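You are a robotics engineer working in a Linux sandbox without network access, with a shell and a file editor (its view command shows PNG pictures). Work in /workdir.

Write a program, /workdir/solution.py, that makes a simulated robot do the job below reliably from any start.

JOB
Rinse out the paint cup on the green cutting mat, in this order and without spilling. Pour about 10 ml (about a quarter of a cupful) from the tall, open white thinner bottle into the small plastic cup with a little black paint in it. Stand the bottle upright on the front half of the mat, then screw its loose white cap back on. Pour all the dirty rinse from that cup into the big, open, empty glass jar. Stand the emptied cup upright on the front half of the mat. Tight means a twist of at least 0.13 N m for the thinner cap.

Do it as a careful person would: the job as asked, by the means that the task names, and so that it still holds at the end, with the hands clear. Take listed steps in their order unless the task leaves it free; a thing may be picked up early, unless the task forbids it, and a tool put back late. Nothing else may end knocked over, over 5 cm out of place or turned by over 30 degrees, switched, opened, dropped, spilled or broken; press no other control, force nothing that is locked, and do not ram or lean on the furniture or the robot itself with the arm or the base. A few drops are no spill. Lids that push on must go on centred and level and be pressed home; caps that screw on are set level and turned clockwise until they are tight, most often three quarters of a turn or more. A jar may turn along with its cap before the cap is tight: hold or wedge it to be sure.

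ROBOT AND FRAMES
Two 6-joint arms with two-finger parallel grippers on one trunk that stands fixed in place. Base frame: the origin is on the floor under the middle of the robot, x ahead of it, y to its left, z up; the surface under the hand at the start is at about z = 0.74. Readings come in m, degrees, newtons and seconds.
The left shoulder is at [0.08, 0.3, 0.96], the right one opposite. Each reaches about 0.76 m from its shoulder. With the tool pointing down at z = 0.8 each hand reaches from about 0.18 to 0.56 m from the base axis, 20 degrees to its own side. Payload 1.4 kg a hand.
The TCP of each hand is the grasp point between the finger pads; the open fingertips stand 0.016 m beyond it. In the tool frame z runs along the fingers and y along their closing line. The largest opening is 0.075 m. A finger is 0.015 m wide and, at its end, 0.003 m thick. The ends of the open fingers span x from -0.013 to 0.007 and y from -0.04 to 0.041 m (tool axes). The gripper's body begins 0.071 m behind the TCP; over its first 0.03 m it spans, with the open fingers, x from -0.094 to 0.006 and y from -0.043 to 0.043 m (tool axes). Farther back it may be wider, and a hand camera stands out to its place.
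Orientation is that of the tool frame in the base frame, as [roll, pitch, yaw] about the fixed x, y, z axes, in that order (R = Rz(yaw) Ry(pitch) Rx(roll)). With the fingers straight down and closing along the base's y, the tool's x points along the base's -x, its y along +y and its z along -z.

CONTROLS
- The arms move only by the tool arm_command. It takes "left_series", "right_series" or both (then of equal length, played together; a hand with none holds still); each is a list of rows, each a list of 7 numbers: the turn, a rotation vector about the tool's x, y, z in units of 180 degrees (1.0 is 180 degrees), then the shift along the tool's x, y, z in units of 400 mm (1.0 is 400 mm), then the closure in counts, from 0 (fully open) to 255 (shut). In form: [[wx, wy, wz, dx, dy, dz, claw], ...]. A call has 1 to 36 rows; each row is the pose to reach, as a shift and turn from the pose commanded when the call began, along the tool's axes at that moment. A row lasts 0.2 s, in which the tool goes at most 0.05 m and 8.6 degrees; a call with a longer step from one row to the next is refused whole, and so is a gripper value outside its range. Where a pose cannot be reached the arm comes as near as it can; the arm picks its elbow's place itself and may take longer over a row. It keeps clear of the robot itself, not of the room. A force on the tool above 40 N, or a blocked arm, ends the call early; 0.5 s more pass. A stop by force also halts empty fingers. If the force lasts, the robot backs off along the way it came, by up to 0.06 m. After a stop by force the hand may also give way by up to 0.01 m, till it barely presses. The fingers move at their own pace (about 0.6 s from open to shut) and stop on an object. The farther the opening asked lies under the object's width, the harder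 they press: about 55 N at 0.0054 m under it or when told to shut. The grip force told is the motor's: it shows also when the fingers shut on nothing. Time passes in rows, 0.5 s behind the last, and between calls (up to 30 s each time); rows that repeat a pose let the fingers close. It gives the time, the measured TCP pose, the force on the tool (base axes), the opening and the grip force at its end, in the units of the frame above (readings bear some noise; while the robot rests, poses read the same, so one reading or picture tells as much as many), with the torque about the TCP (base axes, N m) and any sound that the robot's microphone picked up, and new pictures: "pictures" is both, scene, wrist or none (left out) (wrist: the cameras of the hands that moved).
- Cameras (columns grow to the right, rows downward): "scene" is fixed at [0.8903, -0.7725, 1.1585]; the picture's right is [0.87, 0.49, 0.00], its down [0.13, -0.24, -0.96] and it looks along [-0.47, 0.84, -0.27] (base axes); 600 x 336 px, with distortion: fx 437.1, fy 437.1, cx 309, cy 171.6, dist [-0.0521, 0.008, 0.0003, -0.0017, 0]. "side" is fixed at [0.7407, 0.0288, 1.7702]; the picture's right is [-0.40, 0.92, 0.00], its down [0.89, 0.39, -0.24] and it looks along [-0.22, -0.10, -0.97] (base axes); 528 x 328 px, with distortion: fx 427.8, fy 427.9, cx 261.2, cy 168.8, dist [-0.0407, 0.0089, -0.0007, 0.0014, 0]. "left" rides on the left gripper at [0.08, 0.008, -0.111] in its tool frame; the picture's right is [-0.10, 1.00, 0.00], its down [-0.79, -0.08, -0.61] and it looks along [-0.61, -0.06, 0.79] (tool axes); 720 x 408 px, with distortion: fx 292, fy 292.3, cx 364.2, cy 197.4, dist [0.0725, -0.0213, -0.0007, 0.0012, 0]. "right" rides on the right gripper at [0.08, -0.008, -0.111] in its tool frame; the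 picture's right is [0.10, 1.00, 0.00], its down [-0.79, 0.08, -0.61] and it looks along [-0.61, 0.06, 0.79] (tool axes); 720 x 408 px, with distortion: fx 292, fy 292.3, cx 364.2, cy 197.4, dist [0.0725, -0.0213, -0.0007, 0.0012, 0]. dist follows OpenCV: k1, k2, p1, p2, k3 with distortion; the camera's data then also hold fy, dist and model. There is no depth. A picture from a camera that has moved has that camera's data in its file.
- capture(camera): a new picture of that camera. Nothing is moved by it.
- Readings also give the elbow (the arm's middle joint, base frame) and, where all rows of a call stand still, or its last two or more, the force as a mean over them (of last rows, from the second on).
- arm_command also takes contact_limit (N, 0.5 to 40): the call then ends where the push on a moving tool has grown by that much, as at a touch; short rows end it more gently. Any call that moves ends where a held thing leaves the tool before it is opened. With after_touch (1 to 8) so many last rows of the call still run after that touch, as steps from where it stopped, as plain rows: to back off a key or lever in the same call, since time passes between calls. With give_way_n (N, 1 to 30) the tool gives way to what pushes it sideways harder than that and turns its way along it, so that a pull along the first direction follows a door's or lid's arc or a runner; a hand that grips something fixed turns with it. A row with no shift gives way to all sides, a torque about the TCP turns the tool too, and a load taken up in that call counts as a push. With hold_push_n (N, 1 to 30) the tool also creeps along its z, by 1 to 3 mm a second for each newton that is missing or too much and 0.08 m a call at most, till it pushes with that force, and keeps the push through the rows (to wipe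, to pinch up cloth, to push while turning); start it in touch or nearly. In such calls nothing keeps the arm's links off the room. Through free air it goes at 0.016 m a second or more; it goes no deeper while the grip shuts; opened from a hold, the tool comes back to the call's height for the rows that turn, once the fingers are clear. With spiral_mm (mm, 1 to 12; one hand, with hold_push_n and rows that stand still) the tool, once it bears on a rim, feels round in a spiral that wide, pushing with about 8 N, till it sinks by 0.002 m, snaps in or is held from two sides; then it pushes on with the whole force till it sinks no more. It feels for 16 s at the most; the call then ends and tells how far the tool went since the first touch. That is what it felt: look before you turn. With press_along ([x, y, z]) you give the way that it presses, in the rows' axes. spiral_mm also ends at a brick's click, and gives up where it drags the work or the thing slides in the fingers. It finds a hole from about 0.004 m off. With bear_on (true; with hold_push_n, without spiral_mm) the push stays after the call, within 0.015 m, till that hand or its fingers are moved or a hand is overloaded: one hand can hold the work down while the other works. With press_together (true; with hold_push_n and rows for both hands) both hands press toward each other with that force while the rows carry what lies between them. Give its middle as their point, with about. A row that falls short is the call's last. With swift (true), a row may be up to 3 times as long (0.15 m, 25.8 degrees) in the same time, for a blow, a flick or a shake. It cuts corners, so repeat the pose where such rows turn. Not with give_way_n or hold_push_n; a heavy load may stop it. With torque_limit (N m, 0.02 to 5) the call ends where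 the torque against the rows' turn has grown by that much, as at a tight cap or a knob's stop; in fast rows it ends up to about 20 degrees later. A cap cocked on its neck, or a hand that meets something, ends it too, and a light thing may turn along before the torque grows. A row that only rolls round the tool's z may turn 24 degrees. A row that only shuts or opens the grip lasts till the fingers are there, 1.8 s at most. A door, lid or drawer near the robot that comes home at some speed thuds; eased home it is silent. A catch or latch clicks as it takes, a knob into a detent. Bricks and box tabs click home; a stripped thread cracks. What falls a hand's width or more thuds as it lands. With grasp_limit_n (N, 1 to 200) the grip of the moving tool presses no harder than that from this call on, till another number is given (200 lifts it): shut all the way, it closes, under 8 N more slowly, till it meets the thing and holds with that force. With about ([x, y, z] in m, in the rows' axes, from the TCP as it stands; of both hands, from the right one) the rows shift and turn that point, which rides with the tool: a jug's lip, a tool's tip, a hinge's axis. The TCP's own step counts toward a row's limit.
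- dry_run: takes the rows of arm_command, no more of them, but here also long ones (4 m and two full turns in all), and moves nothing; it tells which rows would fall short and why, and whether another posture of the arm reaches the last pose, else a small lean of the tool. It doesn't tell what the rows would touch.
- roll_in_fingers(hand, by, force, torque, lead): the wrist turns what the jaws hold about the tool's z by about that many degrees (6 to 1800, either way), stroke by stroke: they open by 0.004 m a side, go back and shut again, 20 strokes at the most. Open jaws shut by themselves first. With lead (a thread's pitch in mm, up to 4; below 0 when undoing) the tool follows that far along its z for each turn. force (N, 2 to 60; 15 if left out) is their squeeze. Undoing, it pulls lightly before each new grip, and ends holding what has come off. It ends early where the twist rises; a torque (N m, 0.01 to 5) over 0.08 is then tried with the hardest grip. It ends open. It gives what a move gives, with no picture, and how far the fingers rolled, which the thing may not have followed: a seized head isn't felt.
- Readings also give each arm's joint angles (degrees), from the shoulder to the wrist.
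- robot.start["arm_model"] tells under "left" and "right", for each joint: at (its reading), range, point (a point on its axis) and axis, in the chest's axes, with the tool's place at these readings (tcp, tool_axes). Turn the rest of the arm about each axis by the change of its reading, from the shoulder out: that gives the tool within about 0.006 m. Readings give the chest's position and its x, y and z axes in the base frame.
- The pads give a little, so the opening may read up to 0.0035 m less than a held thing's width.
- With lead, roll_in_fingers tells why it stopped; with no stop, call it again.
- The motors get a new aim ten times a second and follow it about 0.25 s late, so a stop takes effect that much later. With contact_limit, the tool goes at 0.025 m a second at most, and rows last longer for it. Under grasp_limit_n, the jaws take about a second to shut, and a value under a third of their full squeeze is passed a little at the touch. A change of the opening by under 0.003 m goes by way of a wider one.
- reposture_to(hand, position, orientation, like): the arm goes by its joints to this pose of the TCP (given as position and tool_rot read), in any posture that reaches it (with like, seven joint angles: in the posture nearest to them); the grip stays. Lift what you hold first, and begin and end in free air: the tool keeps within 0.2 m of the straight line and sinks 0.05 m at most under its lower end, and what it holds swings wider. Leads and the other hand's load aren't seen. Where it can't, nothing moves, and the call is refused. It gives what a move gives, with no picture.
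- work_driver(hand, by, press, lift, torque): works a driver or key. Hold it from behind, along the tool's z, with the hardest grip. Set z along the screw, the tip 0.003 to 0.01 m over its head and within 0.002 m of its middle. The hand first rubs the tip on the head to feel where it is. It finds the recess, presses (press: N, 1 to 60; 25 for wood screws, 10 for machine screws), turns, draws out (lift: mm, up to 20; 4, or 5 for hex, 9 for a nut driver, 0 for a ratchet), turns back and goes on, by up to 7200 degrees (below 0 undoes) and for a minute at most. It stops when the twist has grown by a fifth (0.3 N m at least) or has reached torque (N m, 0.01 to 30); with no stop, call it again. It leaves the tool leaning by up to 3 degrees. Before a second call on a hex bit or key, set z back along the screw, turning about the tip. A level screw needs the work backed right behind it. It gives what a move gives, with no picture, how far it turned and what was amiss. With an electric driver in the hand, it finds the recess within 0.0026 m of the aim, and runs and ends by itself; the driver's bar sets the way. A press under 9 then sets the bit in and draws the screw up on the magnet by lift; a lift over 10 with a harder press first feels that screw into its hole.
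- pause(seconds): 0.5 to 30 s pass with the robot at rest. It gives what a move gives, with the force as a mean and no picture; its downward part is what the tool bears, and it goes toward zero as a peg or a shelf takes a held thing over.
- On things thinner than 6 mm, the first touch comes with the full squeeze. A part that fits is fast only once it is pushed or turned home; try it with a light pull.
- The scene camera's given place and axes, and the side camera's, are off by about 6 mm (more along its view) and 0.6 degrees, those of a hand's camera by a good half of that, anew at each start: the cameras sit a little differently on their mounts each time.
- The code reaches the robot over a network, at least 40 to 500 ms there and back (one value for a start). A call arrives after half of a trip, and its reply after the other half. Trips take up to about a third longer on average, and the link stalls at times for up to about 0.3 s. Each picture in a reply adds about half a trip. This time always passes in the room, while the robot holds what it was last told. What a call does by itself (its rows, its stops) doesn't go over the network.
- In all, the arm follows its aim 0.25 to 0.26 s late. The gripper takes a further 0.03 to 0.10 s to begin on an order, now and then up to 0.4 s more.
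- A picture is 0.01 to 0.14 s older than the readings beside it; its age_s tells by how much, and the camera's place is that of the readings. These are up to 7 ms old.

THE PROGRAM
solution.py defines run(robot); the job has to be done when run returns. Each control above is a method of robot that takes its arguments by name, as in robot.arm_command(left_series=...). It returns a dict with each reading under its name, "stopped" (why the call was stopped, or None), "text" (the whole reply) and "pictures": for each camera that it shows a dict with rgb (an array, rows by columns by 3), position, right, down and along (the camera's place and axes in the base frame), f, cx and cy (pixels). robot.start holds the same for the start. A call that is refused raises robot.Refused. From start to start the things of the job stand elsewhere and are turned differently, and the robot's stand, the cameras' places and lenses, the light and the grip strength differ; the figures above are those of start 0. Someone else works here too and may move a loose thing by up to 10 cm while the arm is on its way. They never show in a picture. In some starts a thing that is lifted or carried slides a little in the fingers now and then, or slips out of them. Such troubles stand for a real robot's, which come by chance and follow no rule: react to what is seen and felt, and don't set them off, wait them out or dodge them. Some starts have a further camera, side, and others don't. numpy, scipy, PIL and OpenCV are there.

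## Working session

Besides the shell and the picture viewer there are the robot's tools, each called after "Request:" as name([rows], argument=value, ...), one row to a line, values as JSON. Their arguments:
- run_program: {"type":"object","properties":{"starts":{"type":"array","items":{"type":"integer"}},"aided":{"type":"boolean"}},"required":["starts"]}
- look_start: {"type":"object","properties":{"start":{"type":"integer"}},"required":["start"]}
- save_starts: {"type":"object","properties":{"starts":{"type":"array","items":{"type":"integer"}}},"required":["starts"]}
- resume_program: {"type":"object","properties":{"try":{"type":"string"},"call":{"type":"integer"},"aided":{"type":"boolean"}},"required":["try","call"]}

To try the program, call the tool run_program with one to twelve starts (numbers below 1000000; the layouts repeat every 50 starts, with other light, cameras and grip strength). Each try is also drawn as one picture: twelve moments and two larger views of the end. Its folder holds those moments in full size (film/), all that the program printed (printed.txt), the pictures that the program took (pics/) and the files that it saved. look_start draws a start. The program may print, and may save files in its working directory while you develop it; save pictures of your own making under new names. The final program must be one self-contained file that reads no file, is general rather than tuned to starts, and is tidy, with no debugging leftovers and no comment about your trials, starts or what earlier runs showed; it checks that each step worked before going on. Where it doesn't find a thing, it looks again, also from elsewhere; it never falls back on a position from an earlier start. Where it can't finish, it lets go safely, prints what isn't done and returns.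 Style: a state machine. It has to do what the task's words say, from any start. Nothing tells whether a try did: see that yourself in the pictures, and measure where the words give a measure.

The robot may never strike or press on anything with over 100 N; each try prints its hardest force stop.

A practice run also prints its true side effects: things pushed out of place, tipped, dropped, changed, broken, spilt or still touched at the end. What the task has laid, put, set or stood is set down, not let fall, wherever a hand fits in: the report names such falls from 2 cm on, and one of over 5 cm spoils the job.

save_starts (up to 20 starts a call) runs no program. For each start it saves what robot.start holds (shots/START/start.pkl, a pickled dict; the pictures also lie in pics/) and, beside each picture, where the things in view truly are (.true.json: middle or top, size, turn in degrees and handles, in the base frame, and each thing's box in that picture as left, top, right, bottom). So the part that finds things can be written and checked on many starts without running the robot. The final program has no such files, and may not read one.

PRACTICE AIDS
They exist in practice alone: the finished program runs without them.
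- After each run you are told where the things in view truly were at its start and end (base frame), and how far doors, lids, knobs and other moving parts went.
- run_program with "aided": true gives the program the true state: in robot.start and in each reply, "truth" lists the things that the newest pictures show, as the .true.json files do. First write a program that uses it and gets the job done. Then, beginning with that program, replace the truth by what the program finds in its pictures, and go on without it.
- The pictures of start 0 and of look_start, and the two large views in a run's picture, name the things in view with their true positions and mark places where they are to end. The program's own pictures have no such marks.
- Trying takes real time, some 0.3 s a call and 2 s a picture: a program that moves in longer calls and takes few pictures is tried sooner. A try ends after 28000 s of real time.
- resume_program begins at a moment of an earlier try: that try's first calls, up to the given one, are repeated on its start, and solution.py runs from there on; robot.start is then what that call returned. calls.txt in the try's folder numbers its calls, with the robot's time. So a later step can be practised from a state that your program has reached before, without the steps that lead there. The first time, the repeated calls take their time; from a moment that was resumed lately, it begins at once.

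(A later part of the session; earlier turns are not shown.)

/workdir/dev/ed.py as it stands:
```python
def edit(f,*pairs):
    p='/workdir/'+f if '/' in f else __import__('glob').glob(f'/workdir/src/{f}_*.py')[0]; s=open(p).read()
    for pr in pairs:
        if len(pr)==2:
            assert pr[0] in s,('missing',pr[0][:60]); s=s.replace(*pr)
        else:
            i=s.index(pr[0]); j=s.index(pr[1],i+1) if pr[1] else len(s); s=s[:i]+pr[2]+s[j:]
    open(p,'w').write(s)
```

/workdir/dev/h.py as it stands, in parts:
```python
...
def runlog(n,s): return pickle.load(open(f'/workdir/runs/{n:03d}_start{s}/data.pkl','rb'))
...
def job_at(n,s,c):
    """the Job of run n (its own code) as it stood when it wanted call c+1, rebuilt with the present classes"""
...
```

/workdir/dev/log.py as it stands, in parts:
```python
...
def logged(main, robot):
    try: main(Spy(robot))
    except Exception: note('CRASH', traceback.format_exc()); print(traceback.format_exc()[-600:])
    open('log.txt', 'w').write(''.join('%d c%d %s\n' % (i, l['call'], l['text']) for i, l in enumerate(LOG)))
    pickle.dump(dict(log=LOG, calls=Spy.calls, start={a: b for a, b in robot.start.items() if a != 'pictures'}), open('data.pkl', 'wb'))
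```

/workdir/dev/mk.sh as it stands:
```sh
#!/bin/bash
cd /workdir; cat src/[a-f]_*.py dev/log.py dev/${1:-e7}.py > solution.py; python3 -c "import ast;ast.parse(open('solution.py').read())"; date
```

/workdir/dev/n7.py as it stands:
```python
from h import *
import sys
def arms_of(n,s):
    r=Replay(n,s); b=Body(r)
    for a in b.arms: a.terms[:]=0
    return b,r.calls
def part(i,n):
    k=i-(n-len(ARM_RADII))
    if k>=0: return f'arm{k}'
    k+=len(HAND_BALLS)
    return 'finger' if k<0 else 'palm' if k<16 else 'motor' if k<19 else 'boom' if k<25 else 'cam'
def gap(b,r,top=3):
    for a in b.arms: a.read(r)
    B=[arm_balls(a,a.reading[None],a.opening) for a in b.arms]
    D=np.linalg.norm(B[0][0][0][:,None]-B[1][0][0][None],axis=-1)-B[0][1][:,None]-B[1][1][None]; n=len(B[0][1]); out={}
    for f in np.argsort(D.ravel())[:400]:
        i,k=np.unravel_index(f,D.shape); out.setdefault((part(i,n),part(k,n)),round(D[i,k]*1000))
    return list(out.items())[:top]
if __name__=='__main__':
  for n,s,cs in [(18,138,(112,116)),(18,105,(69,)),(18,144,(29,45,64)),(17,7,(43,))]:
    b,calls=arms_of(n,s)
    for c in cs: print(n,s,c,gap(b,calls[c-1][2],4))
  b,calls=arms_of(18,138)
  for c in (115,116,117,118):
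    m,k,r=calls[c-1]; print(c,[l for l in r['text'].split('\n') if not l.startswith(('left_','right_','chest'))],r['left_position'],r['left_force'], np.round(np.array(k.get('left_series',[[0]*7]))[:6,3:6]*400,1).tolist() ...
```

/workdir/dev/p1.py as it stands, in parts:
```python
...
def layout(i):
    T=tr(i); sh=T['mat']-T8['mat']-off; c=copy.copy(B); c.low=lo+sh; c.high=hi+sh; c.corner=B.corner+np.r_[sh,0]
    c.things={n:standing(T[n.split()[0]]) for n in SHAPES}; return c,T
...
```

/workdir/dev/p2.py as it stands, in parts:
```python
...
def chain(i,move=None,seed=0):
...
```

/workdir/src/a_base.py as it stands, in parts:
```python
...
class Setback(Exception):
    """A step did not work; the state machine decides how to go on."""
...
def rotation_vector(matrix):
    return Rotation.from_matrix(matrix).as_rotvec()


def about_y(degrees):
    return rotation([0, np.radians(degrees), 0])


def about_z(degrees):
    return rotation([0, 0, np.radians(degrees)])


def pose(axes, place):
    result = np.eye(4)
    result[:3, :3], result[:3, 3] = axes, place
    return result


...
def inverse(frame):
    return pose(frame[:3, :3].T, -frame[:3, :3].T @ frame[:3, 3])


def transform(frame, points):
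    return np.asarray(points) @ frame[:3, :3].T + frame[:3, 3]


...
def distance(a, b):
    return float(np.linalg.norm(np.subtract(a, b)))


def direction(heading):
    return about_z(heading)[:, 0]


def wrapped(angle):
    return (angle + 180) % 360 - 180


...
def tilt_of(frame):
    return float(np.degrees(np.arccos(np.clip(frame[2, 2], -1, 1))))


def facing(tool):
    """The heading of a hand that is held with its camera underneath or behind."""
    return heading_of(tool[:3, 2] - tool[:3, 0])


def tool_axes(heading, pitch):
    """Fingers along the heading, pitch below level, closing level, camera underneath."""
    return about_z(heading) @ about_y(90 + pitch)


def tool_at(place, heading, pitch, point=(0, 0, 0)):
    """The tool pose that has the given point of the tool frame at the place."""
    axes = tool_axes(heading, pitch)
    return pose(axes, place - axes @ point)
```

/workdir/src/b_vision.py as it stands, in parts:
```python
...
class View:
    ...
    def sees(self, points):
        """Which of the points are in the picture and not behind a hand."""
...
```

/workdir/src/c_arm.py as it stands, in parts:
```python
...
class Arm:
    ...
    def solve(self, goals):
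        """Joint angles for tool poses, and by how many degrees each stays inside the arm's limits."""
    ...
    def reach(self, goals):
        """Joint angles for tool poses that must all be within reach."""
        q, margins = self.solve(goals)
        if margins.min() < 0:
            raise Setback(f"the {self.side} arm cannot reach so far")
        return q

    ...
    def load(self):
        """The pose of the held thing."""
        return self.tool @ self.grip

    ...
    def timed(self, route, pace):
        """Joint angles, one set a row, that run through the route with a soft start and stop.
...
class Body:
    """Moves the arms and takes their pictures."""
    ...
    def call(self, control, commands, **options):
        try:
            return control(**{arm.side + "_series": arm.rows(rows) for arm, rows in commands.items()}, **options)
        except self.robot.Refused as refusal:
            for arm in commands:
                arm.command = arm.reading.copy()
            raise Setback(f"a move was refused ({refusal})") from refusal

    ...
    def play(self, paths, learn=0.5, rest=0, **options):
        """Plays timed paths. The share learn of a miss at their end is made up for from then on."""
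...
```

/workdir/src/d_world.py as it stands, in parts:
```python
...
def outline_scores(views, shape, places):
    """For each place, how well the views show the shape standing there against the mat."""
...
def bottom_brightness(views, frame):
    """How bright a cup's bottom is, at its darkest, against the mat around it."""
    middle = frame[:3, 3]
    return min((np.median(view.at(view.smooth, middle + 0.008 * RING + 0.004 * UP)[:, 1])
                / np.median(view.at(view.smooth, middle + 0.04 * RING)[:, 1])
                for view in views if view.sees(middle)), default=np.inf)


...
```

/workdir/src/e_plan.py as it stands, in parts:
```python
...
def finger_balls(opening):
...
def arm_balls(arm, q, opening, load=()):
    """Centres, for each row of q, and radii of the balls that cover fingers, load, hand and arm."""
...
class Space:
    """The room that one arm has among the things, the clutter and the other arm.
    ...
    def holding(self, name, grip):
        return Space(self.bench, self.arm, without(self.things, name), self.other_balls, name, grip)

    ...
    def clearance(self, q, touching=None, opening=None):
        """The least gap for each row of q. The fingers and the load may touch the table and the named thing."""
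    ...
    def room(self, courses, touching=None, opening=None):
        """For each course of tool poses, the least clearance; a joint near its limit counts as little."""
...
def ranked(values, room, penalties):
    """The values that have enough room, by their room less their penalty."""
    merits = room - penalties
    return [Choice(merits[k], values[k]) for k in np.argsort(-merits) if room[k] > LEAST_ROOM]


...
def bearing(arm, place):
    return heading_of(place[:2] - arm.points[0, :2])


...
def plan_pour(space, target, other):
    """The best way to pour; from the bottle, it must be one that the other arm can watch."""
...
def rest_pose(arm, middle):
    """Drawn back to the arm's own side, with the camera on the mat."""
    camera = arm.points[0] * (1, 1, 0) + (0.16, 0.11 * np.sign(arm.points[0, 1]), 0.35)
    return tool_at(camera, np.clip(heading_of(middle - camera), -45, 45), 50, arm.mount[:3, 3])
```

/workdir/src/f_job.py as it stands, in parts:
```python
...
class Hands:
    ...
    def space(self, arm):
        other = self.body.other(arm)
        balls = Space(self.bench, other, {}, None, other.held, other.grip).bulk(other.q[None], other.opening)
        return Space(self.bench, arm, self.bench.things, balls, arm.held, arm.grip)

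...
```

View /workdir/start0/pics/000_scene.png

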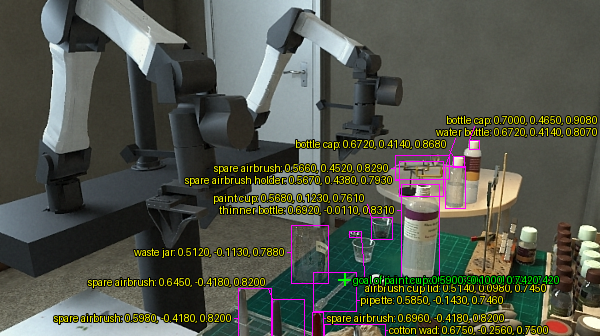

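```bash
cd /workdir/dev; cat > e10.py <<'EOF'
def probe(robot):
    b=Body(robot); L,R=b.arms; rng=np.random.default_rng(1); out=[]
    for a in b.arms: a.terms[:]=0
    b.play({R:R.timed(R.reach(tool_at(np.array((0.35,-0.5,0.3)),-40,60)),1)})
    start=L.chain(L.command[None],True)[0][0]; n=0
    while n<260:
        axes=tool_axes(rng.uniform(-90,20),rng.uniform(5,30) if rng.random()<0.6 else rng.uniform(30,90))@about_z(rng.uniform(-90,90)*(rng.random()<0.4))
        p=np.array([0.5,rng.uniform(-0.1,0.4),rng.uniform(0.03,0.25)])
        T=np.array([pose(axes,p-(d,0,0)) for d in np.arange(0,0.4,0.004)]); q,m=L.solve(T)
        ok=m>0.5
        if ok.sum()<30: continue
        k=np.nonzero(ok)[0][-1]+1
        if not ok[k-30:k].all(): continue
        steps=inverse(start)@T[k-30:k]
        rows=[[*map(float, rotation_vector(s[:3,:3])/np.pi),*map(float,s[:3,3]/0.4),0] for s in steps]
        try: r=robot.dry_run(left_series=rows)
        except robot.Refused as e: r=dict(text='REFUSED '+str(e))
        out.append(dict(ql=q[k-30:k],text=r['text'])); n+=1
    pickle.dump(out,open('probe.pkl','wb')); print(sum('body' in o['text'] for o in out))
def run(robot): logged(probe, robot)
EOF
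./mk.sh e10
```

```text
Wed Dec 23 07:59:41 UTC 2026
```

Request:
run_program(starts=[0])

```text
start 0: the program ran to its end; ended at 61 s after 262 calls; force stops 0; side effects: none; picture: runs/024_start0/film.png
truly, at the start (base frame, m): thinner bottle middle [0.692, -0.011, 0.831], turned 61.0 degrees; paint cup middle [0.568, 0.123, 0.761], turned -71.0 degrees; green cutting mat top [0.59, -0.1, 0.742], turned -90.0 degrees; waste jar middle [0.512, -0.113, 0.788], turned 138.0 degrees; spare airbrush middle [0.566, 0.452, 0.829], turned -68.0 degrees; spare airbrush holder middle [0.567, 0.438, 0.793], turned -90.0 degrees; spare airbrush middle [0.598, -0.418, 0.82], turned 162.0 degrees; airbrush cup lid middle [0.514, 0.098, 0.745], turned -90.0 degrees; pipette middle [0.585, -0.143, 0.746], turned 88.0 degrees; spare airbrush middle [0.645, -0.418, 0.82], turned 162.0 degrees; bottle cap middle [0.672, 0.414, 0.868], turned -90.0 degrees; water bottle middle [0.672, 0.414, 0.807], turned -90.0 degrees; cotton wad middle [0.675, -0.256, 0.75]; spare airbrush middle [0.696, -0.418, 0.82], turned 162.0 degrees; airbrush holder middle [0.523, -0.596, 0.791], turned -90.0 degrees; bottle cap middle [0.7, 0.465, 0.908], turned -82.0 degrees
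truly, at the end (base frame, m): thinner bottle middle [0.692, -0.011, 0.831], turned 61.0 degrees; paint cup middle [0.568, 0.123, 0.761], turned -71.0 degrees; green cutting mat top [0.59, -0.1, 0.742], turned -90.0 degrees; waste jar middle [0.512, -0.113, 0.788], turned 138.0 degrees; spare airbrush middle [0.566, 0.452, 0.829], turned -68.0 degrees; spare airbrush holder middle [0.567, 0.438, 0.793], turned -90.0 degrees; airbrush cup lid middle [0.514, 0.098, 0.745], turned -90.0 degrees; bottle cap middle [0.672, 0.414, 0.868], turned -90.0 degrees; airbrush trigger middle [0.549, -0.607, 0.846], slid to -0.0 (shut 0.0, open 0.004); water bottle middle [0.672, 0.414, 0.807], turned -90.0 degrees; airbrush middle [0.545, -0.608, 0.827], turned -76.0 degrees; bottle cap middle [0.7, 0.465, 0.908], turned -82.0 degrees; acrylic thinner bottle middle [0.7, 0.465, 0.827], turned -82.0 degrees; airbrush holder middle [0.523, -0.596, 0.791], turned -90.0 degrees; spare airbrush middle [0.598, -0.418, 0.82], turned 162.0 degrees; thinner cup middle [0.576, -0.005, 0.761], turned -130.0 degrees
truly, parts that move: airbrush trigger slides from 0 (shut) to 4 (open) mm: -0 at the start, -0 to -0 on the way, -0 at the end
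170
```

```bash
cd /workdir/dev; cat > r1.py <<'EOF'
from n7 import *
import re
O=pickle.load(open('/workdir/runs/024_start0/probe.pkl','rb')); b,_=arms_of(24,0); L=b.left
print(L.points.round(3))
D=[]
for o in O:
    m=re.search(r"\(row (\d+): the arm would meet the robot's body",o['text'])
    if m and int(m[1])>1: D.append(o['ql'][int(m[1])-2:int(m[1])].mean(0))
    elif 'every' not in o['text'] and not m: print(o['text'][-200:])
D=np.array(D); print(len(D))
if __name__=='__main__':
  C,r=arm_balls(L,D,0.075); n=len(r)
  for q,c in list(zip(D,C))[:70]:
    k=n-8; c=c[:k]; rr=r[:k]
    low=c[:,2]-rr<0.16
    i=np.where(low,c[:,0]-rr,9).argmin(); d=np.hypot(*(c[:,:2]-L.points[0,:2]).T)-rr; j=d.argmin()
    print(np.degrees(q).round(),part(i,n),(c[i]*1000).round(),round((c[i,0]-rr[i])*1000),'|',part(j,n),round(d[j]*1000),round(c[j,2]*1000))
EOF
python3 r1.py | cut -c1-200 | tail -85
```

```text
[[0.06  0.3   0.177]
 [0.08  0.3   0.218]
 [0.198 0.299 0.454]
 [0.44  0.298 0.384]
 [0.481 0.298 0.31 ]
 [0.441 0.298 0.275]]
111
[118. -21. 141.  53. 141.   0.] finger [ 95. 119. 172.] 93 | cam 39 267
[ 47. -15. 172. -58.  80.  16.] cam [158. 119. 134.] 137 | arm4 16 329
[-13. -33. 145.  66.  61. -84.] finger [160. 278. 157.] 157 | arm4 9 415
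[ 67.  25. 119.  31. 102.  67.] cam [ 72.   5. 144.] 51 | arm4 224 340
[ 63.  12. 166. -82.  83.  -1.] cam [162.  68.  94.] 141 | arm4 80 304
[ 35. -41. 137.  63.  85. -13.] finger [145. 190. 192.] 143 | arm4 -18 440
[-19. -18. 142.  83.  14. -85.] finger [171. 163. 257.] 169 | cam 40 204
[ 99.   7. 127.  70. 170. 114.] cam [ 48.  50. 149.] 27 | arm4 163 389
[ -43.   -1.  144.   66.   49. -111.] cam [128. 448. 135.] 107 | finger 83 170
[ 56.  -1. 134.  33.  87. -12.] finger [154.  83. 157.] 144 | cam 120 207
[ 75.  26.  98.  42. 107.  50.] finger [ 143. -124.  170.] 133 | arm4 260 395
[  8. -25. 160.  30.  86. -34.] cam [116. 353. 175.] 95 | arm4 18 365
[ 19.  -2. 160.   9.  66. -60.] finger [177. 226.  93.] 165 | arm4 70 336
[  0. -63. 158.  28.  63. -16.] finger [251. 197. 203.] 249 | arm3 -43 369
[ 51.   1. 135.  31.  83.   2.] finger [157.  78. 171.] 145 | cam 116 198
[ 73.  59.  81.  44. 166.  94.] motor [ 183. -126.  130.] 147 | arm4 346 245
[ 41. -28. 158.  23.  81.  19.] cam [ 83. 228. 179.] 62 | arm4 12 372
[ 98.   3. 122.  27. 164.  61.] finger [164. -80. 233.] 163 | arm4 155 417
[ 46. -21. 162.   3.  89.  -1.] cam [117. 229. 136.] 96 | arm4 23 355
[ 27.  -8. 152.  35.  89. -57.] finger [167. 252. 139.] 155 | arm4 75 365
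[ 41.  32. 170. -83. 109.  64.] arm2 [155. 218. 193.] 110 | arm2 81 193
[-30. -39. 146.  71.  46. -87.] finger [168. 256. 171.] 166 | arm4 -12 414
[ 66.  20. 157. -40. 160.  45.] motor [146.  84. 174.] 110 | arm4 117 295
[ 33.  -9. 171. -33.  42.  56.] finger [167. 132. 128.] 155 | arm4 31 326
[ -53.  -27.  139.   83.   51. -113.] finger [153. 317. 176.] 152 | arm4 33 428
[ 12. -19. 138.  55.  91.  13.] finger [208. 300. 160.] 205 | cam 44 265
[ 69.  36. 137. -35. 151.  70.] arm2 [155.  52. 196.] 110 | arm4 194 264
[ 31. -39. 135.  79.  88. -18.] finger [101. 244. 197.] 100 | arm4 -14 446
[ 98.   6. 121.  43. 159.  79.] cam [ 18.  -0. 172.] -3 | arm4 168 411
[ 96.  19. 126.  42. 168.  14.] palm [109.  15. 174.] 93 | cam 141 212
[ 51.   1. 139.  38.  93.  59.] finger [164. 164. 153.] 152 | arm4 126 376
[ -5. -32. 139.  62.  85.  16.] finger [209. 246. 174.] 207 | arm4 16 432
[ 73.  64.  76.  32. 167.  43.] arm3 [ 185. -113.  205.] 140 | arm4 357 226
[ 99.  -4. 117.  51. 140.  70.] finger [107. -42. 217.] 106 | arm4 133 452
[-22.  -0. 156.  17.  89.  -5.] cam [110. 343. 145.] 89 | cam 40 145
[ 96.  17.  98.  59. 143.  83.] finger [ 127. -109.  201.] 125 | arm4 227 436
[ -4. -39. 172. -12. 101.   7.] cam [172. 311. 127.] 151 | arm4 -32 337
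[  7. -35. 138.  76.  87. -72.] finger [135. 317. 178.] 133 | arm4 4 435
[ 63.  21. 114.  44.  94.  85.] finger [163.  36. 154.] 151 | arm4 223 373
[ 98.  34.  98.  77. 154.  58.] cam [ 17.  62. 174.] -4 | cam 211 191
[ 72.  29. 104.  53. 163.  96.] cam [177. -31. 113.] 156 | arm4 262 360
[ 93. -27. 140.  78. 125. 110.] finger [127. 143. 164.] 125 | arm4 33 424
[ -3. -15. 163.  11.  61.  11.] cam [113. 266. 149.] 92 | arm4 37 347
[ -1. -68. 170.  38.  47. -38.] cam [109. 321. 135.] 88 | arm3 -36 325
[  0. -74. 160.  28.  43. -18.] finger [209. 153. 238.] 207 | arm2 -38 367
[ 30.  -7. 142.  43.  92.   7.] finger [185. 168. 167.] 173 | cam 58 221
[ -1. -44. 139.  74.  72. -58.] finger [136. 267. 187.] 135 | arm4 -29 436
[ -63.  -29.  151.   68.   46. -104.] cam [ 61. 432. 170.] 40 | arm4 17 392
[  2. -30. 156.  45.  46. -78.] finger [151. 236. 159.] 141 | arm4 10 377
[ -51.   30.  133.   77.   53. -100.] cam [ 78. 443. 123.] 57 | finger 77 133
[ 75.  -8. 161. -27. 100. -57.] finger [ 96.  11. 165.] 84 | arm4 55 344
[-42. -60. 161.  59.  28. -67.] cam [ 93. 347. 156.] 72 | arm3 -38 362
[65. 36. 98. 46. 90. 51.] finger [170. -94. 128.] 158 | arm4 286 342
[-61. -42. 131.  85.  69. -74.] finger [117. 340. 217.] 115 | arm4 -28 460
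[ 98.   3. 114.  78. 155. 106.] finger [169.   1. 234.] 167 | arm4 164 441
[-25. -52. 157.  31.  70. -20.] finger [263. 304. 162.] 261 | arm4 -38 377
[ 14.  -7. 161.  12.  68. -57.] cam [184. 351. 114.] 163 | arm4 58 341
[ 13.  -2. 162.   8.  85.  58.] cam [129. 172. 145.] 108 | arm4 66 331
[-47. -30. 139.  71.  90. -40.] finger [113. 357. 169.] 111 | arm4 22 431
[ 21. -21. 137.  53.  70.  -6.] finger [217. 221. 154.] 214 | cam 47 266
[ 25. -14. 156.  17.  54.  -8.] cam [119. 248. 163.] 98 | arm4 53 364
[ -7.  -9. 161.  20.  84. -37.] cam [110. 372. 147.] 89 | arm4 55 345
[-11.  -8. 158.  25.  89. -15.] cam [ 95. 330. 165.] 74 | cam 25 165
[ 53.   3. 162. -34. 128.  89.] cam [175.  23. 126.] 154 | arm4 74 324
[-44. -32. 142.  66.  84. -51.] finger [125. 359. 156.] 123 | arm4 13 423
[ 58. -13. 148.  37. 110.  62.] cam [ 55. 143. 180.] 34 | arm4 70 382
[ 55.  -1. 170. -60.  79.  -4.] cam [161. 136.  90.] 140 | arm4 46 318
[ 55.  -1. 137.  40.  89. -57.] finger [136.  82. 170.] 124 | arm4 124 387
[ 73.  24. 121.  -0. 163.  53.] cam [178. -34.  96.] 157 | arm4 219 341
[103. -18. 127.  63. 146.  80.] finger [118.  30. 230.] 116 | arm4 72 453
```

```bash
cd /workdir/dev; cat > x.py <<'EOF'
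from r1 import *
C,r=arm_balls(L,D,0.075); n=len(r); J=L.chain(D)[2]; T=L.chain(D)[0]; out=[]
for q,c,j,t in zip(D,C,J,T):
    k=n-10; c=c[:k]; rr=r[:k]
    seg=np.vstack([np.linspace(j[1]-0.1*UP,j[1],8),np.linspace(j[1],j[2],20)])
    d=np.linalg.norm(c[:,None]-seg,axis=-1)-rr[:,None]; i,s=np.unravel_index(d.argmin(),d.shape)
    e=np.hypot(np.maximum(c[:,0]-0.11,0),np.maximum(abs(c[:,2]-0.12)-0.03,0))-rr; m=e.argmin()
    out.append((round(d.min()*1000),part(i,n),int(s),round(e.min()*1000),part(m,n),round(c[m,2]*1000),round((c[:,0]-rr).min()*1000),round(np.degrees(q[2]))))
for o in sorted(out,key=lambda o:min(o[0]-45,o[3]))[::-1][:75]: print(*o,end=' | ')
print()
for q in ([56.2, 7.9, 164.7, -60.7, 119.5, 13.5],[46.9, -8.4, 167.4, -43.0, 109.4, 7.5]):
    c,rr=arm_balls(L,np.radians([q]),0.075); c=c[0,:n-10]; rr=rr[:n-10]; m=(c[:,0]-rr).argmin(); print(part(m,n),c[m],rr[m])
EOF
python3 x.py | tail -4
```

```text
111
149 cam 7 67 cam 238 -43 127 | 200 arm2 23 65 finger 217 -46 117 | 94 arm2 12 55 finger 93 163 160 | 196 arm2 22 47 cam 96 107 121 | 91 arm2 12 53 cam 114 160 161 | 207 arm2 27 46 cam 113 128 104 | 181 finger 13 45 cam 216 -27 114 | 125 arm2 14 44 cam 117 117 151 | 207 arm2 27 44 cam 215 -40 98 | 87 arm2 12 44 cam 126 106 162 | 207 arm2 27 42 motor 112 148 76 | 86 finger 1 54 finger 105 164 151 | 86 finger 1 45 finger 139 155 152 | 97 arm2 12 39 cam 129 149 160 | 134 cam 7 38 finger 190 -32 130 | 127 cam 7 37 cam 208 -31 140 | 207 arm2 27 37 motor 130 147 81 | 97 cam 6 34 cam 201 110 135 | 101 cam 6 34 finger 157 129 134 | 78 arm2 11 50 finger 127 128 165 | 203 arm2 24 33 cam 204 73 114 | 140 finger 2 32 cam 203 58 139 | 104 cam 13 30 finger 181 -35 117 | 75 finger 1 37 finger 135 147 156 | 174 arm2 18 29 cam 200 63 133 | 207 arm2 27 29 finger 173 96 83 |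 74 finger 4 32 finger 172 136 156 | 207 arm2 27 29 finger 170 39 98 | 74 arm2 11 31 cam 94 81 166 | 72 cam 6 34 finger 175 121 145 | 101 arm2 12 21 cam 192 -40 158 | 147 finger 3 21 finger 170 124 137 | 166 arm2 17 18 motor 145 110 137 | 194 arm2 21 16 cam 187 -35 122 | 207 arm2 27 13 cam 184 75 98 | 58 arm2 10 17 arm2 193 110 170 | 57 arm2 10 37 cam 67 138 170 | 57 arm2 10 30 motor 191 115 170 | 57 arm2 10 30 cam 90 84 170 | 55 arm2 10 11 cam 182 55 171 | 109 finger 3 8 cam 179 34 148 | 52 arm2 10 12 arm2 192 102 171 | 107 arm2 12 7 motor 174 88 157 | 51 finger 7 47 finger 166 127 145 | 102 finger 0 5 cam 64 91 137 | 190 cam 4 5 cam 176 66 125 | 50 finger 7 12 finger 164 -45 140 | 50 arm2 10 41 cam 127 90 172 | 50 arm2 10 27 cam 134 87 172 | 49 finger 7 23 finger 169 14 139 | 49 finger 7 76 finger 227 11 128 | 49 arm2 10 43 cam 107 129 172 | 49 finger 6 33 cam 204 47 148 | 49 finger 7 40 cam 211 93 146 | 48 arm2 10 46 cam 68 117 172 | 48 finger 7 21 finger 172 8 147 | 48 finger 7 14 finger 156 13 142 | 48 finger 7 17 finger 169 5 139 | 48 finger 7 49 finger 176 69 139 | 47 boom 5 11 cam 182 81 165 | 47 finger 7 66 finger 217 -18 131 | 46 finger 7 40 finger 184 27 138 | 117 cam 11 1 finger 154 -20 126 | 196 arm2 22 1 cam 172 -30 121 | 45 cam 7 42 cam 213 40 148 | 45 finger 7 44 finger 187 77 139 | 45 cam 4 5 cam 175 95 160 | 44 finger 7 36 finger 178 113 138 | 87 arm2 12 -2 cam 145 108 162 | 207 arm2 26 -3 cam 168 12 107 | 92 arm2 12 -3 finger 154 53 161 | 64 finger 4 -3 cam 135 107 144 | 49 cam 3 -4 cam 167 10 155 | 41 arm2 10 38 cam 133 67 174 | 41 cam 10 70 finger 171 96 137 | 
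arm2 [0.14182205 0.17764865 0.24437061] 0.045
arm2 [0.14543834 0.20862817 0.2720482 ] 0.045
```

```bash
cd /workdir/dev; cat > x.py <<'EOF'
from r1 import *
def E(a,q):
    C,r=arm_balls(a,q,0.075); n=len(r); C=C[:,:n-10]; r=r[:n-10]
    e=np.hypot(np.maximum(C[...,0]-0.11,0),np.maximum(abs(C[...,2]-0.12)-0.03,0))-r
    return e.min(1),e.argmin(1),C,n
for q in ([56.2, 7.9, 164.7, -60.7, 119.5, 13.5],[46.9, -8.4, 167.4, -43.0, 109.4, 7.5]):
    e,i,C,n=E(L,np.radians([q])); print(e,part(i[0],n),C[0,i[0]])
for s in (105,116,120,138,204,229,245):
    Cs=runlog(22,s)['calls']
    for a in b.arms:
        q=np.radians([r[a.side+'_joint angles'] for m,k,r in Cs if m=='arm_command'])[:,JOINTS]; e,i,C,n=E(a,q); k=e.argmin()
        print(s,a.side,round(e[k]*1000),part(i[k],n),(C[k,i[k]]*1000).round(),np.degrees(q[k]).round(),'max elbow',np.degrees(q[:,2].max()).round())
e,i,C,n=E(L,D)
for k in np.argsort(C[np.arange(len(i)),i,1]):
    if e[k]>0.025: print(round(e[k]*1000),part(i[k],n),(C[k,i[k]]*1000).round().astype(int),round(np.degrees(D[k,2])),end=' | ')
EOF
python3 x.py | tail -17
```

```text
[0.04697327] cam [0.17701918 0.10529386 0.07865121]
[0.04840552] cam [0.17940552 0.15881448 0.10108669]
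105 left 98 arm2 [252. 147. 166.] [ 39.  42. 141. -75.  89.   2.] max elbow 143.0
105 right 158 arm2 [ 299. -127.  224.] [ 36.  33. 130. -21. 151. -97.] max elbow 136.0
116 left 78 arm2 [233. 110. 160.] [ 48.  44. 137. -77. 104.  -1.] max elbow 148.0
116 right 169 arm2 [ 311. -131.  224.] [ 34.  34. 127. -20. 151. -97.] max elbow 127.0
120 left 17 arm2 [163. 114. 181.] [ 61.  36. 149. -78. 129.  14.] max elbow 165.0
120 right 136 cam [ 206. -193.  274.] [ 34.  -5. 118.  42.  90.  -2.] max elbow 118.0
138 left 50 arm2 [203. 108. 168.] [ 53.  41. 142. -74. 130.  13.] max elbow 151.0
138 right 156 cam [ 278. -318.  207.] [  0.  -9. 133.  14.  61. -27.] max elbow 141.0
204 left 37 arm2 [190.  92. 172.] [ 58.  41. 141. -77. 133.  12.] max elbow 141.0
204 right 149 arm2 [ 293. -132.  214.] [ 36.  34. 132. -32. 147. -90.] max elbow 134.0
229 left 94 arm2 [246. 159. 181.] [ 37.  37. 144. -79. 100.   7.] max elbow 145.0
229 right 179 cam [310. -71.  94.] [ 38.  30. 115.  -3. 120.  32.] max elbow 118.0
245 left 26 arm2 [175. 117. 177.] [ 58.  38. 148. -75. 127.  11.] max elbow 167.0
245 right 105 arm2 [ 246. -132.  212.] [ 42.  31. 141. -30. 162. -80.] max elbow 142.0
42 motor [ 188 -152  112] 76 | 37 motor [ 183 -126  130] 81 | 29 finger [ 143 -124  170] 98 | 29 finger [ 144 -106  173] 83 | 65 finger [107 -42 217] 117 | 33 cam [ 94 -35 204] 114 | 47 cam [178 -34  96] 121 | 46 cam [177 -31 113] 104 | 44 cam [-15 -31 215] 98 | 38 finger [113 -14 190] 130 | 29 cam [ 84  20 200] 133 | 44 cam [175  23 126] 162 | 45 cam [ 15  32 216] 114 | 30 finger [112  51 181] 117 | 31 cam [162  68  94] 166 | 34 finger [154  83 157] 134 | 34 finger [146 108 175] 145 | 32 cam [ 79 113 203] 139 | 29 finger [139 118 170] 146 | 27 cam [158 119 134] 172 | 37 cam [ 52 122 208] 140 | 67 cam [-13 126 238] 127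 | 44 cam [175 127 117] 151 | 39 cam [170 129 129] 160 | 30 cam [161 136  90] 170 | 70 finger [178 154 171] 137 | 50 finger [172 161 127] 165 | 34 cam [131 181 201] 135 | 53 finger [145 190 192] 137 | 42 cam [ 77 197 213] 148 | 37 cam [163 217  67] 170 | 55 finger [177 226  93] 160 | 41 cam [100 231 212] 142 | 43 cam [174 237 107] 172 | 50 cam [117 237 221] 142 | 46 finger [101 244 197] 135 | 32 finger [148 247 172] 156 | 45 finger [167 252 139] 152 | 44 finger [136 267 187] 139 | 94 cam [116 268 265] 138 | 43 cam [122 269 213] 154 | 37 finger [159 281 135] 156 | 47 finger [158 282 166] 145 | 33 cam [133 286 199] 160 | 32 cam [133 302 198] 158 | 29 cam [136 309 193] 142 | 41 cam [172 311 127] 172 | 49 finger [153 317 176] 139 | 36 finger [135 317 178] 138 | 72 finger [182 319 165] 139 | 40 finger [134 321 184] 138 | 26 cam [107 323 197] 154 | 46 cam [173 337  68] 172 | 76 finger [117 339 227] 128 | 66 finger [117 340 217] 131 | 54 finger [176 344 105] 151 | 53 cam [184 351 114] 161 | 38 cam [169 356 133] 174 | 30 motor [162 373 191] 170 | 40 cam [114 399 211] 146 | 33 cam [ 68 431 204] 148 | 
```

```bash
cd /workdir/dev; cp -r ../src src_022; cat > x.py <<'EOF'
from ed import edit
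edit('c',
('''        if "other arm" in self.call(self.robot.dry_run, commands)["text"]:
            for arm in self.arms:
                arm.berth += 0.005
            raise Setback("the arms would meet")''','''        if "would meet" in self.call(self.robot.dry_run, commands)["text"]:
            for arm in self.arms:
                arm.berth += 0.005
            raise Setback("the robot would meet itself")'''))
edit('d',
('''    scores = outline_scores(views, shape, places)
''','''    scores = np.concatenate([outline_scores(views, shape, part) for part in np.array_split(places, 16)])
'''),
('    def take_stock(self, views, names, clean_cup_near=None):','        gone = self.doubted','''    def has_paint(self, views, frame):
        """Above zero for the paint cup. A cup that has not moved keeps its name; else the darker one has the paint."""
        for name, answer in (("cup", np.inf), ("spare cup", -np.inf)):
            if name in self.things and distance(frame[:2, 3], self.things[name][:2, 3]) < 0.01:
                return answer
        return DARK_BOTTOM - bottom_brightness(views, frame)

    def swap_cups(self):
        names = {"cup": "spare cup", "spare cup": "cup"}
        self.things = {names.get(name, name): frame for name, frame in self.things.items()}

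    def take_stock(self, views, names):
        """Finds the named things anew; one that is merely hidden keeps its place."""
'''),
('            if "cup" in wanted and clean_cup_near','            found.update','''            if "cup" in wanted:
                frames = sorted(frames[:2], key=lambda frame: -self.has_paint(views, frame))
                if len(frames) == 1 and self.has_paint(views, frames[0]) < 0:
                    wanted.remove("cup")
'''),
('for view in views if view.sees(middle)), default=np.inf)','for view in views if view.sees(middle)), default=2 * DARK_BOTTOM)'))
edit('e',
('TRUNK_FRONT = 0.11','TRUNK_FRONT = 0.155'),
('centres[:, :hand, 0] - TRUNK_FRONT)','centres[:, :hand, 0] - TRUNK_FRONT - self.arm.berth)'),
('''def arm_balls(arm, q, opening, load=()):''','''    hand = local''','''def hand_balls(opening, load=()):
    """The balls that cover fingers, load and hand, in the tool frame."""
    return np.vstack([finger_balls(opening), np.pad(np.reshape(load, (-1, 3)), ((0, 0), (0, 1))), HAND_BALLS])


def arm_balls(arm, q, opening, load=()):
    """Centres, for each row of q, and radii of the balls that cover fingers, load, hand and arm."""
    tools, slopes, joints = arm.chain(q)
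    local = hand_balls(opening, load)
'''),
('class Pour(','def plan_pours','''class Pour(namedtuple("Pour", "vessel target place heading spin veer")):
    """A way to pour from one shape into another that stands at a place.

    The vessel tilts toward the heading and is spun about its own axis by spin. While it is
    upright, the heading differs by veer, which eases the wrist.
    """

    def course(self, tilts, grip):
        """The tool's poses at these tilts, and how far each is raised to leave a gap under vessel and hand."""
        vessel, target, tilts = self.vessel, self.target, np.atleast_1d(tilts)
        headings = self.heading + np.interp(tilts, (0, READY_TILT - 4), (self.veer, 0))
        lip = pose(about_z(self.spin), (-vessel.profile[-1, 0], 0, -vessel.height)) @ inverse(grip)
        over_rim = np.array([-0.25 * target.profile[-1, 0], 0, target.height + 0.014])
        tools = np.array([pose(about_z(heading), self.place) @ pose(about_y(tilt), over_rim)
                          for heading, tilt in zip(headings, tilts)]) @ lip
        balls = hand_balls(2 * vessel.radius, transform(grip, vessel.surface))
        centres = balls[:, :3] @ tools[:, :3, :3].transpose(0, 2, 1) + tools[:, None, :3, 3] - self.place
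        aside = np.hypot(centres[..., 0], centres[..., 1]) - target.radius - balls[:, 3]
        floor = np.maximum(np.interp(aside, (0.002, 0.01, 0.05), (target.height + 0.012, target.height, 0.014)),
                           np.interp(tilts, (40, READY_TILT), (CARRY_HEIGHT, 0))[:, None] * (balls[:, 3] == 0))
        rises = np.maximum(0, (floor - centres[..., 2] + balls[:, 3]).max(1))
        tools[:, 2, 3] += rises
        return tools, rises

    def tools(self, tilts, grip):
        return self.course(tilts, grip)[0]


'''),
('def plan_pours','def plan_pour(','''def plan_pours(space, target):
    """Ways to pour from the held vessel: which way to tilt it, and over which part of its rim."""
    place, shape, ahead = space.things[target][:3, 3], SHAPES[space.held], facing(inverse(space.grip))
    # A cup's fingers flank its rim, so it must pour between them.
    sides = range(-48, 49, 16) if shape is CUP else (-105, -90, -75, -60, -45, -30, 30, 45, 60, 75, 90, 105)
    pours, courses, penalties = [], [], []
    for aside, side, veer in itertools.product(range(-180, 180, 10), sides, (0, -45, 45)):
        if veer and abs(wrapped(aside + side + veer)) >= abs(wrapped(aside + side)):
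            continue
        pour = Pour(shape, SHAPES[target], place, bearing(space.arm, place) + aside, side - ahead, veer)
        tools, rises = pour.course(np.linspace(0, FULL_TILTS[shape], 8), space.grip)
        if rises[-1] < MOST_RISE:
            pours.append(pour)
            courses.append(tools)
            penalties.append(0.003 * abs(direction(aside)[0]) + 2e-5 * abs(veer) + 0.3 * rises[-1]
                             + (2e-6 * side ** 2 if shape is CUP else 5e-5 * abs(abs(side) - 75)))
    return ranked(pours, space.room(courses, target), np.array(penalties)) if pours else []


'''),
('FULL_TILTS = {BOTTLE: 92, CUP: 102}\n','FULL_TILTS = {BOTTLE: 92, CUP: 102}\n# A lip that is raised by more than this might let the stream miss.\nMOST_RISE = 0.018\n'),
('''    tools = np.array([pour.at(tilt) for tilt in np.linspace(READY_TILT, FULL_TILTS[BOTTLE], 5)]) @ inverse(pourer.grip)
''','''    tools = pour.tools(np.linspace(READY_TILT, FULL_TILTS[BOTTLE], 5), pourer.grip)
'''))
EOF
python3 x.py; cat > r2.py <<'EOF'
from p1 import *
c,T=layout(4); L=Space(c,b.left,c.things)
for a in b.arms: print(Space(c,a,c.things).clearance(a.reach(rest_pose(a,c.middle))))
for name,tg in (('bottle','cup'),('cup','jar')):
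  G=GRASPS[name]; sh=SHAPES[name]
  for pitch in G.pitches+((34,) if name=='bottle' else ()):
    for hgt in G.heights:
        grip=inverse(tool_at(hgt*UP,0,pitch,G.point)); ah=facing(inverse(grip))
        print(name,pitch,hgt,*[f"{side}:{(Pour(sh,SHAPES[tg],np.zeros(3),0,side-ah,0).course([64,75,85,FULL_TILTS[sh]],grip)[1]*1000).round().astype(int)}" for side in ((30,45,60,75,90,105) if name=='bottle' else (0,16,32,48))])
t=time.time(); H=L.holding('cup',grip); plan_pours(H,'jar'); print(time.time()-t)
EOF
python3 r2.py; grep -h " pour " ../runs/022*/log.txt
```

```text
[0.02528016]
[0.02537016]
bottle 18 0.105 30:[56 25  2  0] 45:[55 24  0  0] 60:[56 25 10 10] 75:[55 29 29 29] 90:[56 39 38 41] 105:[64 52 50 49]
bottle 18 0.115 30:[56 25  2  0] 45:[55 24  0  0] 60:[56 25 11 11] 75:[55 28 28 29] 90:[56 37 36 37] 105:[60 52 50 49]
bottle 18 0.095 30:[56 25  2  0] 45:[55 24  0  0] 60:[56 25  8  6] 75:[55 31 27 24] 90:[56 39 39 40] 105:[69 52 51 49]
bottle 23 0.105 30:[56 25  2  0] 45:[55 24  3  3] 60:[56 25 22 21] 75:[55 31 30 30] 90:[56 40 40 41] 105:[60 53 51 49]
bottle 23 0.115 30:[56 25  2  0] 45:[55 24  3  4] 60:[56 25 21 23] 75:[55 29 29 31] 90:[56 40 39 41] 105:[56 50 50 49]
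bottle 23 0.095 30:[56 25  2  0] 45:[55 24  1  0] 60:[56 25 18 16] 75:[55 32 31 33] 90:[56 41 40 40] 105:[64 53 49 48]
bottle 12 0.105 30:[56 25  2  0] 45:[55 24  0  0] 60:[56 25  2  0] 75:[55 24 18 17] 90:[56 36 36 36] 105:[69 52 50 50]
bottle 12 0.115 30:[56 25  2  0] 45:[55 24  0  0] 60:[56 25  4  2] 75:[55 24 19 20] 90:[56 37 35 36] 105:[65 50 51 51]
bottle 12 0.095 30:[56 25  2  0] 45:[55 24  0  0] 60:[56 25  2  0] 75:[55 24 15 13] 90:[56 39 36 32] 105:[74 51 50 50]
bottle 34 0.105 30:[56 25 11 11] 45:[55 24 22 23] 60:[56 29 30 33] 75:[55 34 35 38] 90:[56 42 41 41] 105:[56 54 48 48]
bottle 34 0.115 30:[56 25 10 11] 45:[55 24 22 23] 60:[56 28 28 30] 75:[55 32 33 39] 90:[56 39 40 41] 105:[56 51 50 48]
bottle 34 0.095 30:[56 25  8  9] 45:[55 24 23 25] 60:[56 31 31 33] 75:[55 37 36 38] 90:[56 44 40 40] 105:[60 51 49 47]
cup 50 0.033 0:[5 0 0 0] 16:[5 0 0 4] 32:[ 5  2  0 11] 48:[ 7  5  4 20]
cup 42 0.033 0:[5 0 0 0] 16:[5 0 0 0] 32:[5 2 0 5] 48:[ 7  5  3 11]
cup 60 0.033 0:[5 0 0 3] 16:[ 5  0  0 14] 32:[ 5  1  8 23] 48:[ 7  4 12 30]
cup 75 0.033 0:[ 5  0  6 26] 16:[ 5  8 17 45] 32:[ 5 12 25 51] 48:[ 6 13 24 48]
0.19488096237182617
17 c41 pour (-136.76039943037983, 91.60109982440427, 0) 3.65
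17 c41 pour (-125.95108556360881, 113.1412895768486, 0) 3.89
35 c77 pour (-116.05445494125226, 128.18157154616637, 0) 3.89
62 c134 pour (-136.03661940544703, 98.79087395975688, 0) 3.89
16 c39 pour (-96.6258902923306, 94.63933959058659, 0) 3.81
16 c39 pour (-129.51839128069514, 117.45010291143144, 0) 3.57
17 c41 pour (-121.98708031646677, 135.96446544054015, 0) 3.65
41 c85 pour (-172.07453992319205, 151.36407720814609, 0) 3.65
54 c115 pour (-172.48521279766138, 151.37950905359025, 0) 3.65
17 c41 pour (-136.2198017140012, 99.71577947000388, 0) 3.65
16 c39 pour (-127.58756490426468, 123.65387805488467, 0) 3.81
```

```bash
cd /workdir/dev; cat > x.py <<'EOF'
from p1 import *
G=GRASPS['bottle']
for pitch in (12,18,23,28,34):
    grip=inverse(tool_at(0.105*UP,0,pitch,G.point)); ah=facing(inverse(grip)); out=[]
    for side in (45,60,68,75,82,90):
        T,r=Pour(BOTTLE,CUP,np.zeros(3),0,side-ah,0).course([87],grip); T=T[0]; T[2,3]-=r[0]
        B=hand_balls(0.06); c=transform(T,B[:,:3]); g=CUP.gap(c)-B[:,3]; k=g.argmin()
        out.append(f'{side}: cup {g[k]*1000:.0f} (z {(c[k,2]-B[k,3])*1000:.0f}) table {(c[:,2]-B[:,3]).min()*1000:.0f}')
    print(pitch,*out,sep=' | ')
for s,c in ((105,41),(116,41),(120,39),(138,39),(204,41),(229,41),(245,39)):
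    j=job_at(22,s,c+1); a=j.body.left; print(s,round(wrapped(j.pour.spin+facing(inverse(a.grip)))),round(tilt_of(inverse(a.grip))-90),round(j.pour.heading),round(inverse(a.grip)[2,3]*1000))
EOF
python3 x.py
```

```text
12 | 45: cup 24 (z 47) table 24 | 60: cup 15 (z 34) table 23 | 68: cup 11 (z 28) table 23 | 75: cup 9 (z 23) table 23 | 82: cup 6 (z 19) table 16 | 90: cup 1 (z 14) table 7
18 | 45: cup 17 (z 42) table 24 | 60: cup 8 (z 31) table 23 | 68: cup 5 (z 26) table 23 | 75: cup 2 (z 22) table 21 | 82: cup -2 (z 18) table 16 | 90: cup -7 (z 14) table 8
23 | 45: cup 10 (z 38) table 24 | 60: cup 2 (z 28) table 22 | 68: cup -1 (z 23) table 23 | 75: cup -4 (z 20) table 19 | 82: cup -8 (z 17) table 15 | 90: cup -13 (z 14) table 8
28 | 45: cup 4 (z 33) table 23 | 60: cup -3 (z 25) table 22 | 68: cup -7 (z 21) table 20 | 75: cup -10 (z 18) table 17 | 82: cup -14 (z 16) table 14 | 90: cup -19 (z 15) table 8
34 | 45: cup -2 (z 28) table 23 | 60: cup -9 (z 21) table 20 | 68: cup -13 (z 18) table 16 | 75: cup -17 (z 16) table 14 | 82: cup -22 (z 15) table 13 | 90: cup -23 (z 15) table 8
105 60 18 -137 114
116 45 19 -126 110
120 60 18 -97 103
138 45 18 -130 103
204 60 23 -122 107
229 60 18 -136 115
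245 45 18 -128 107
```

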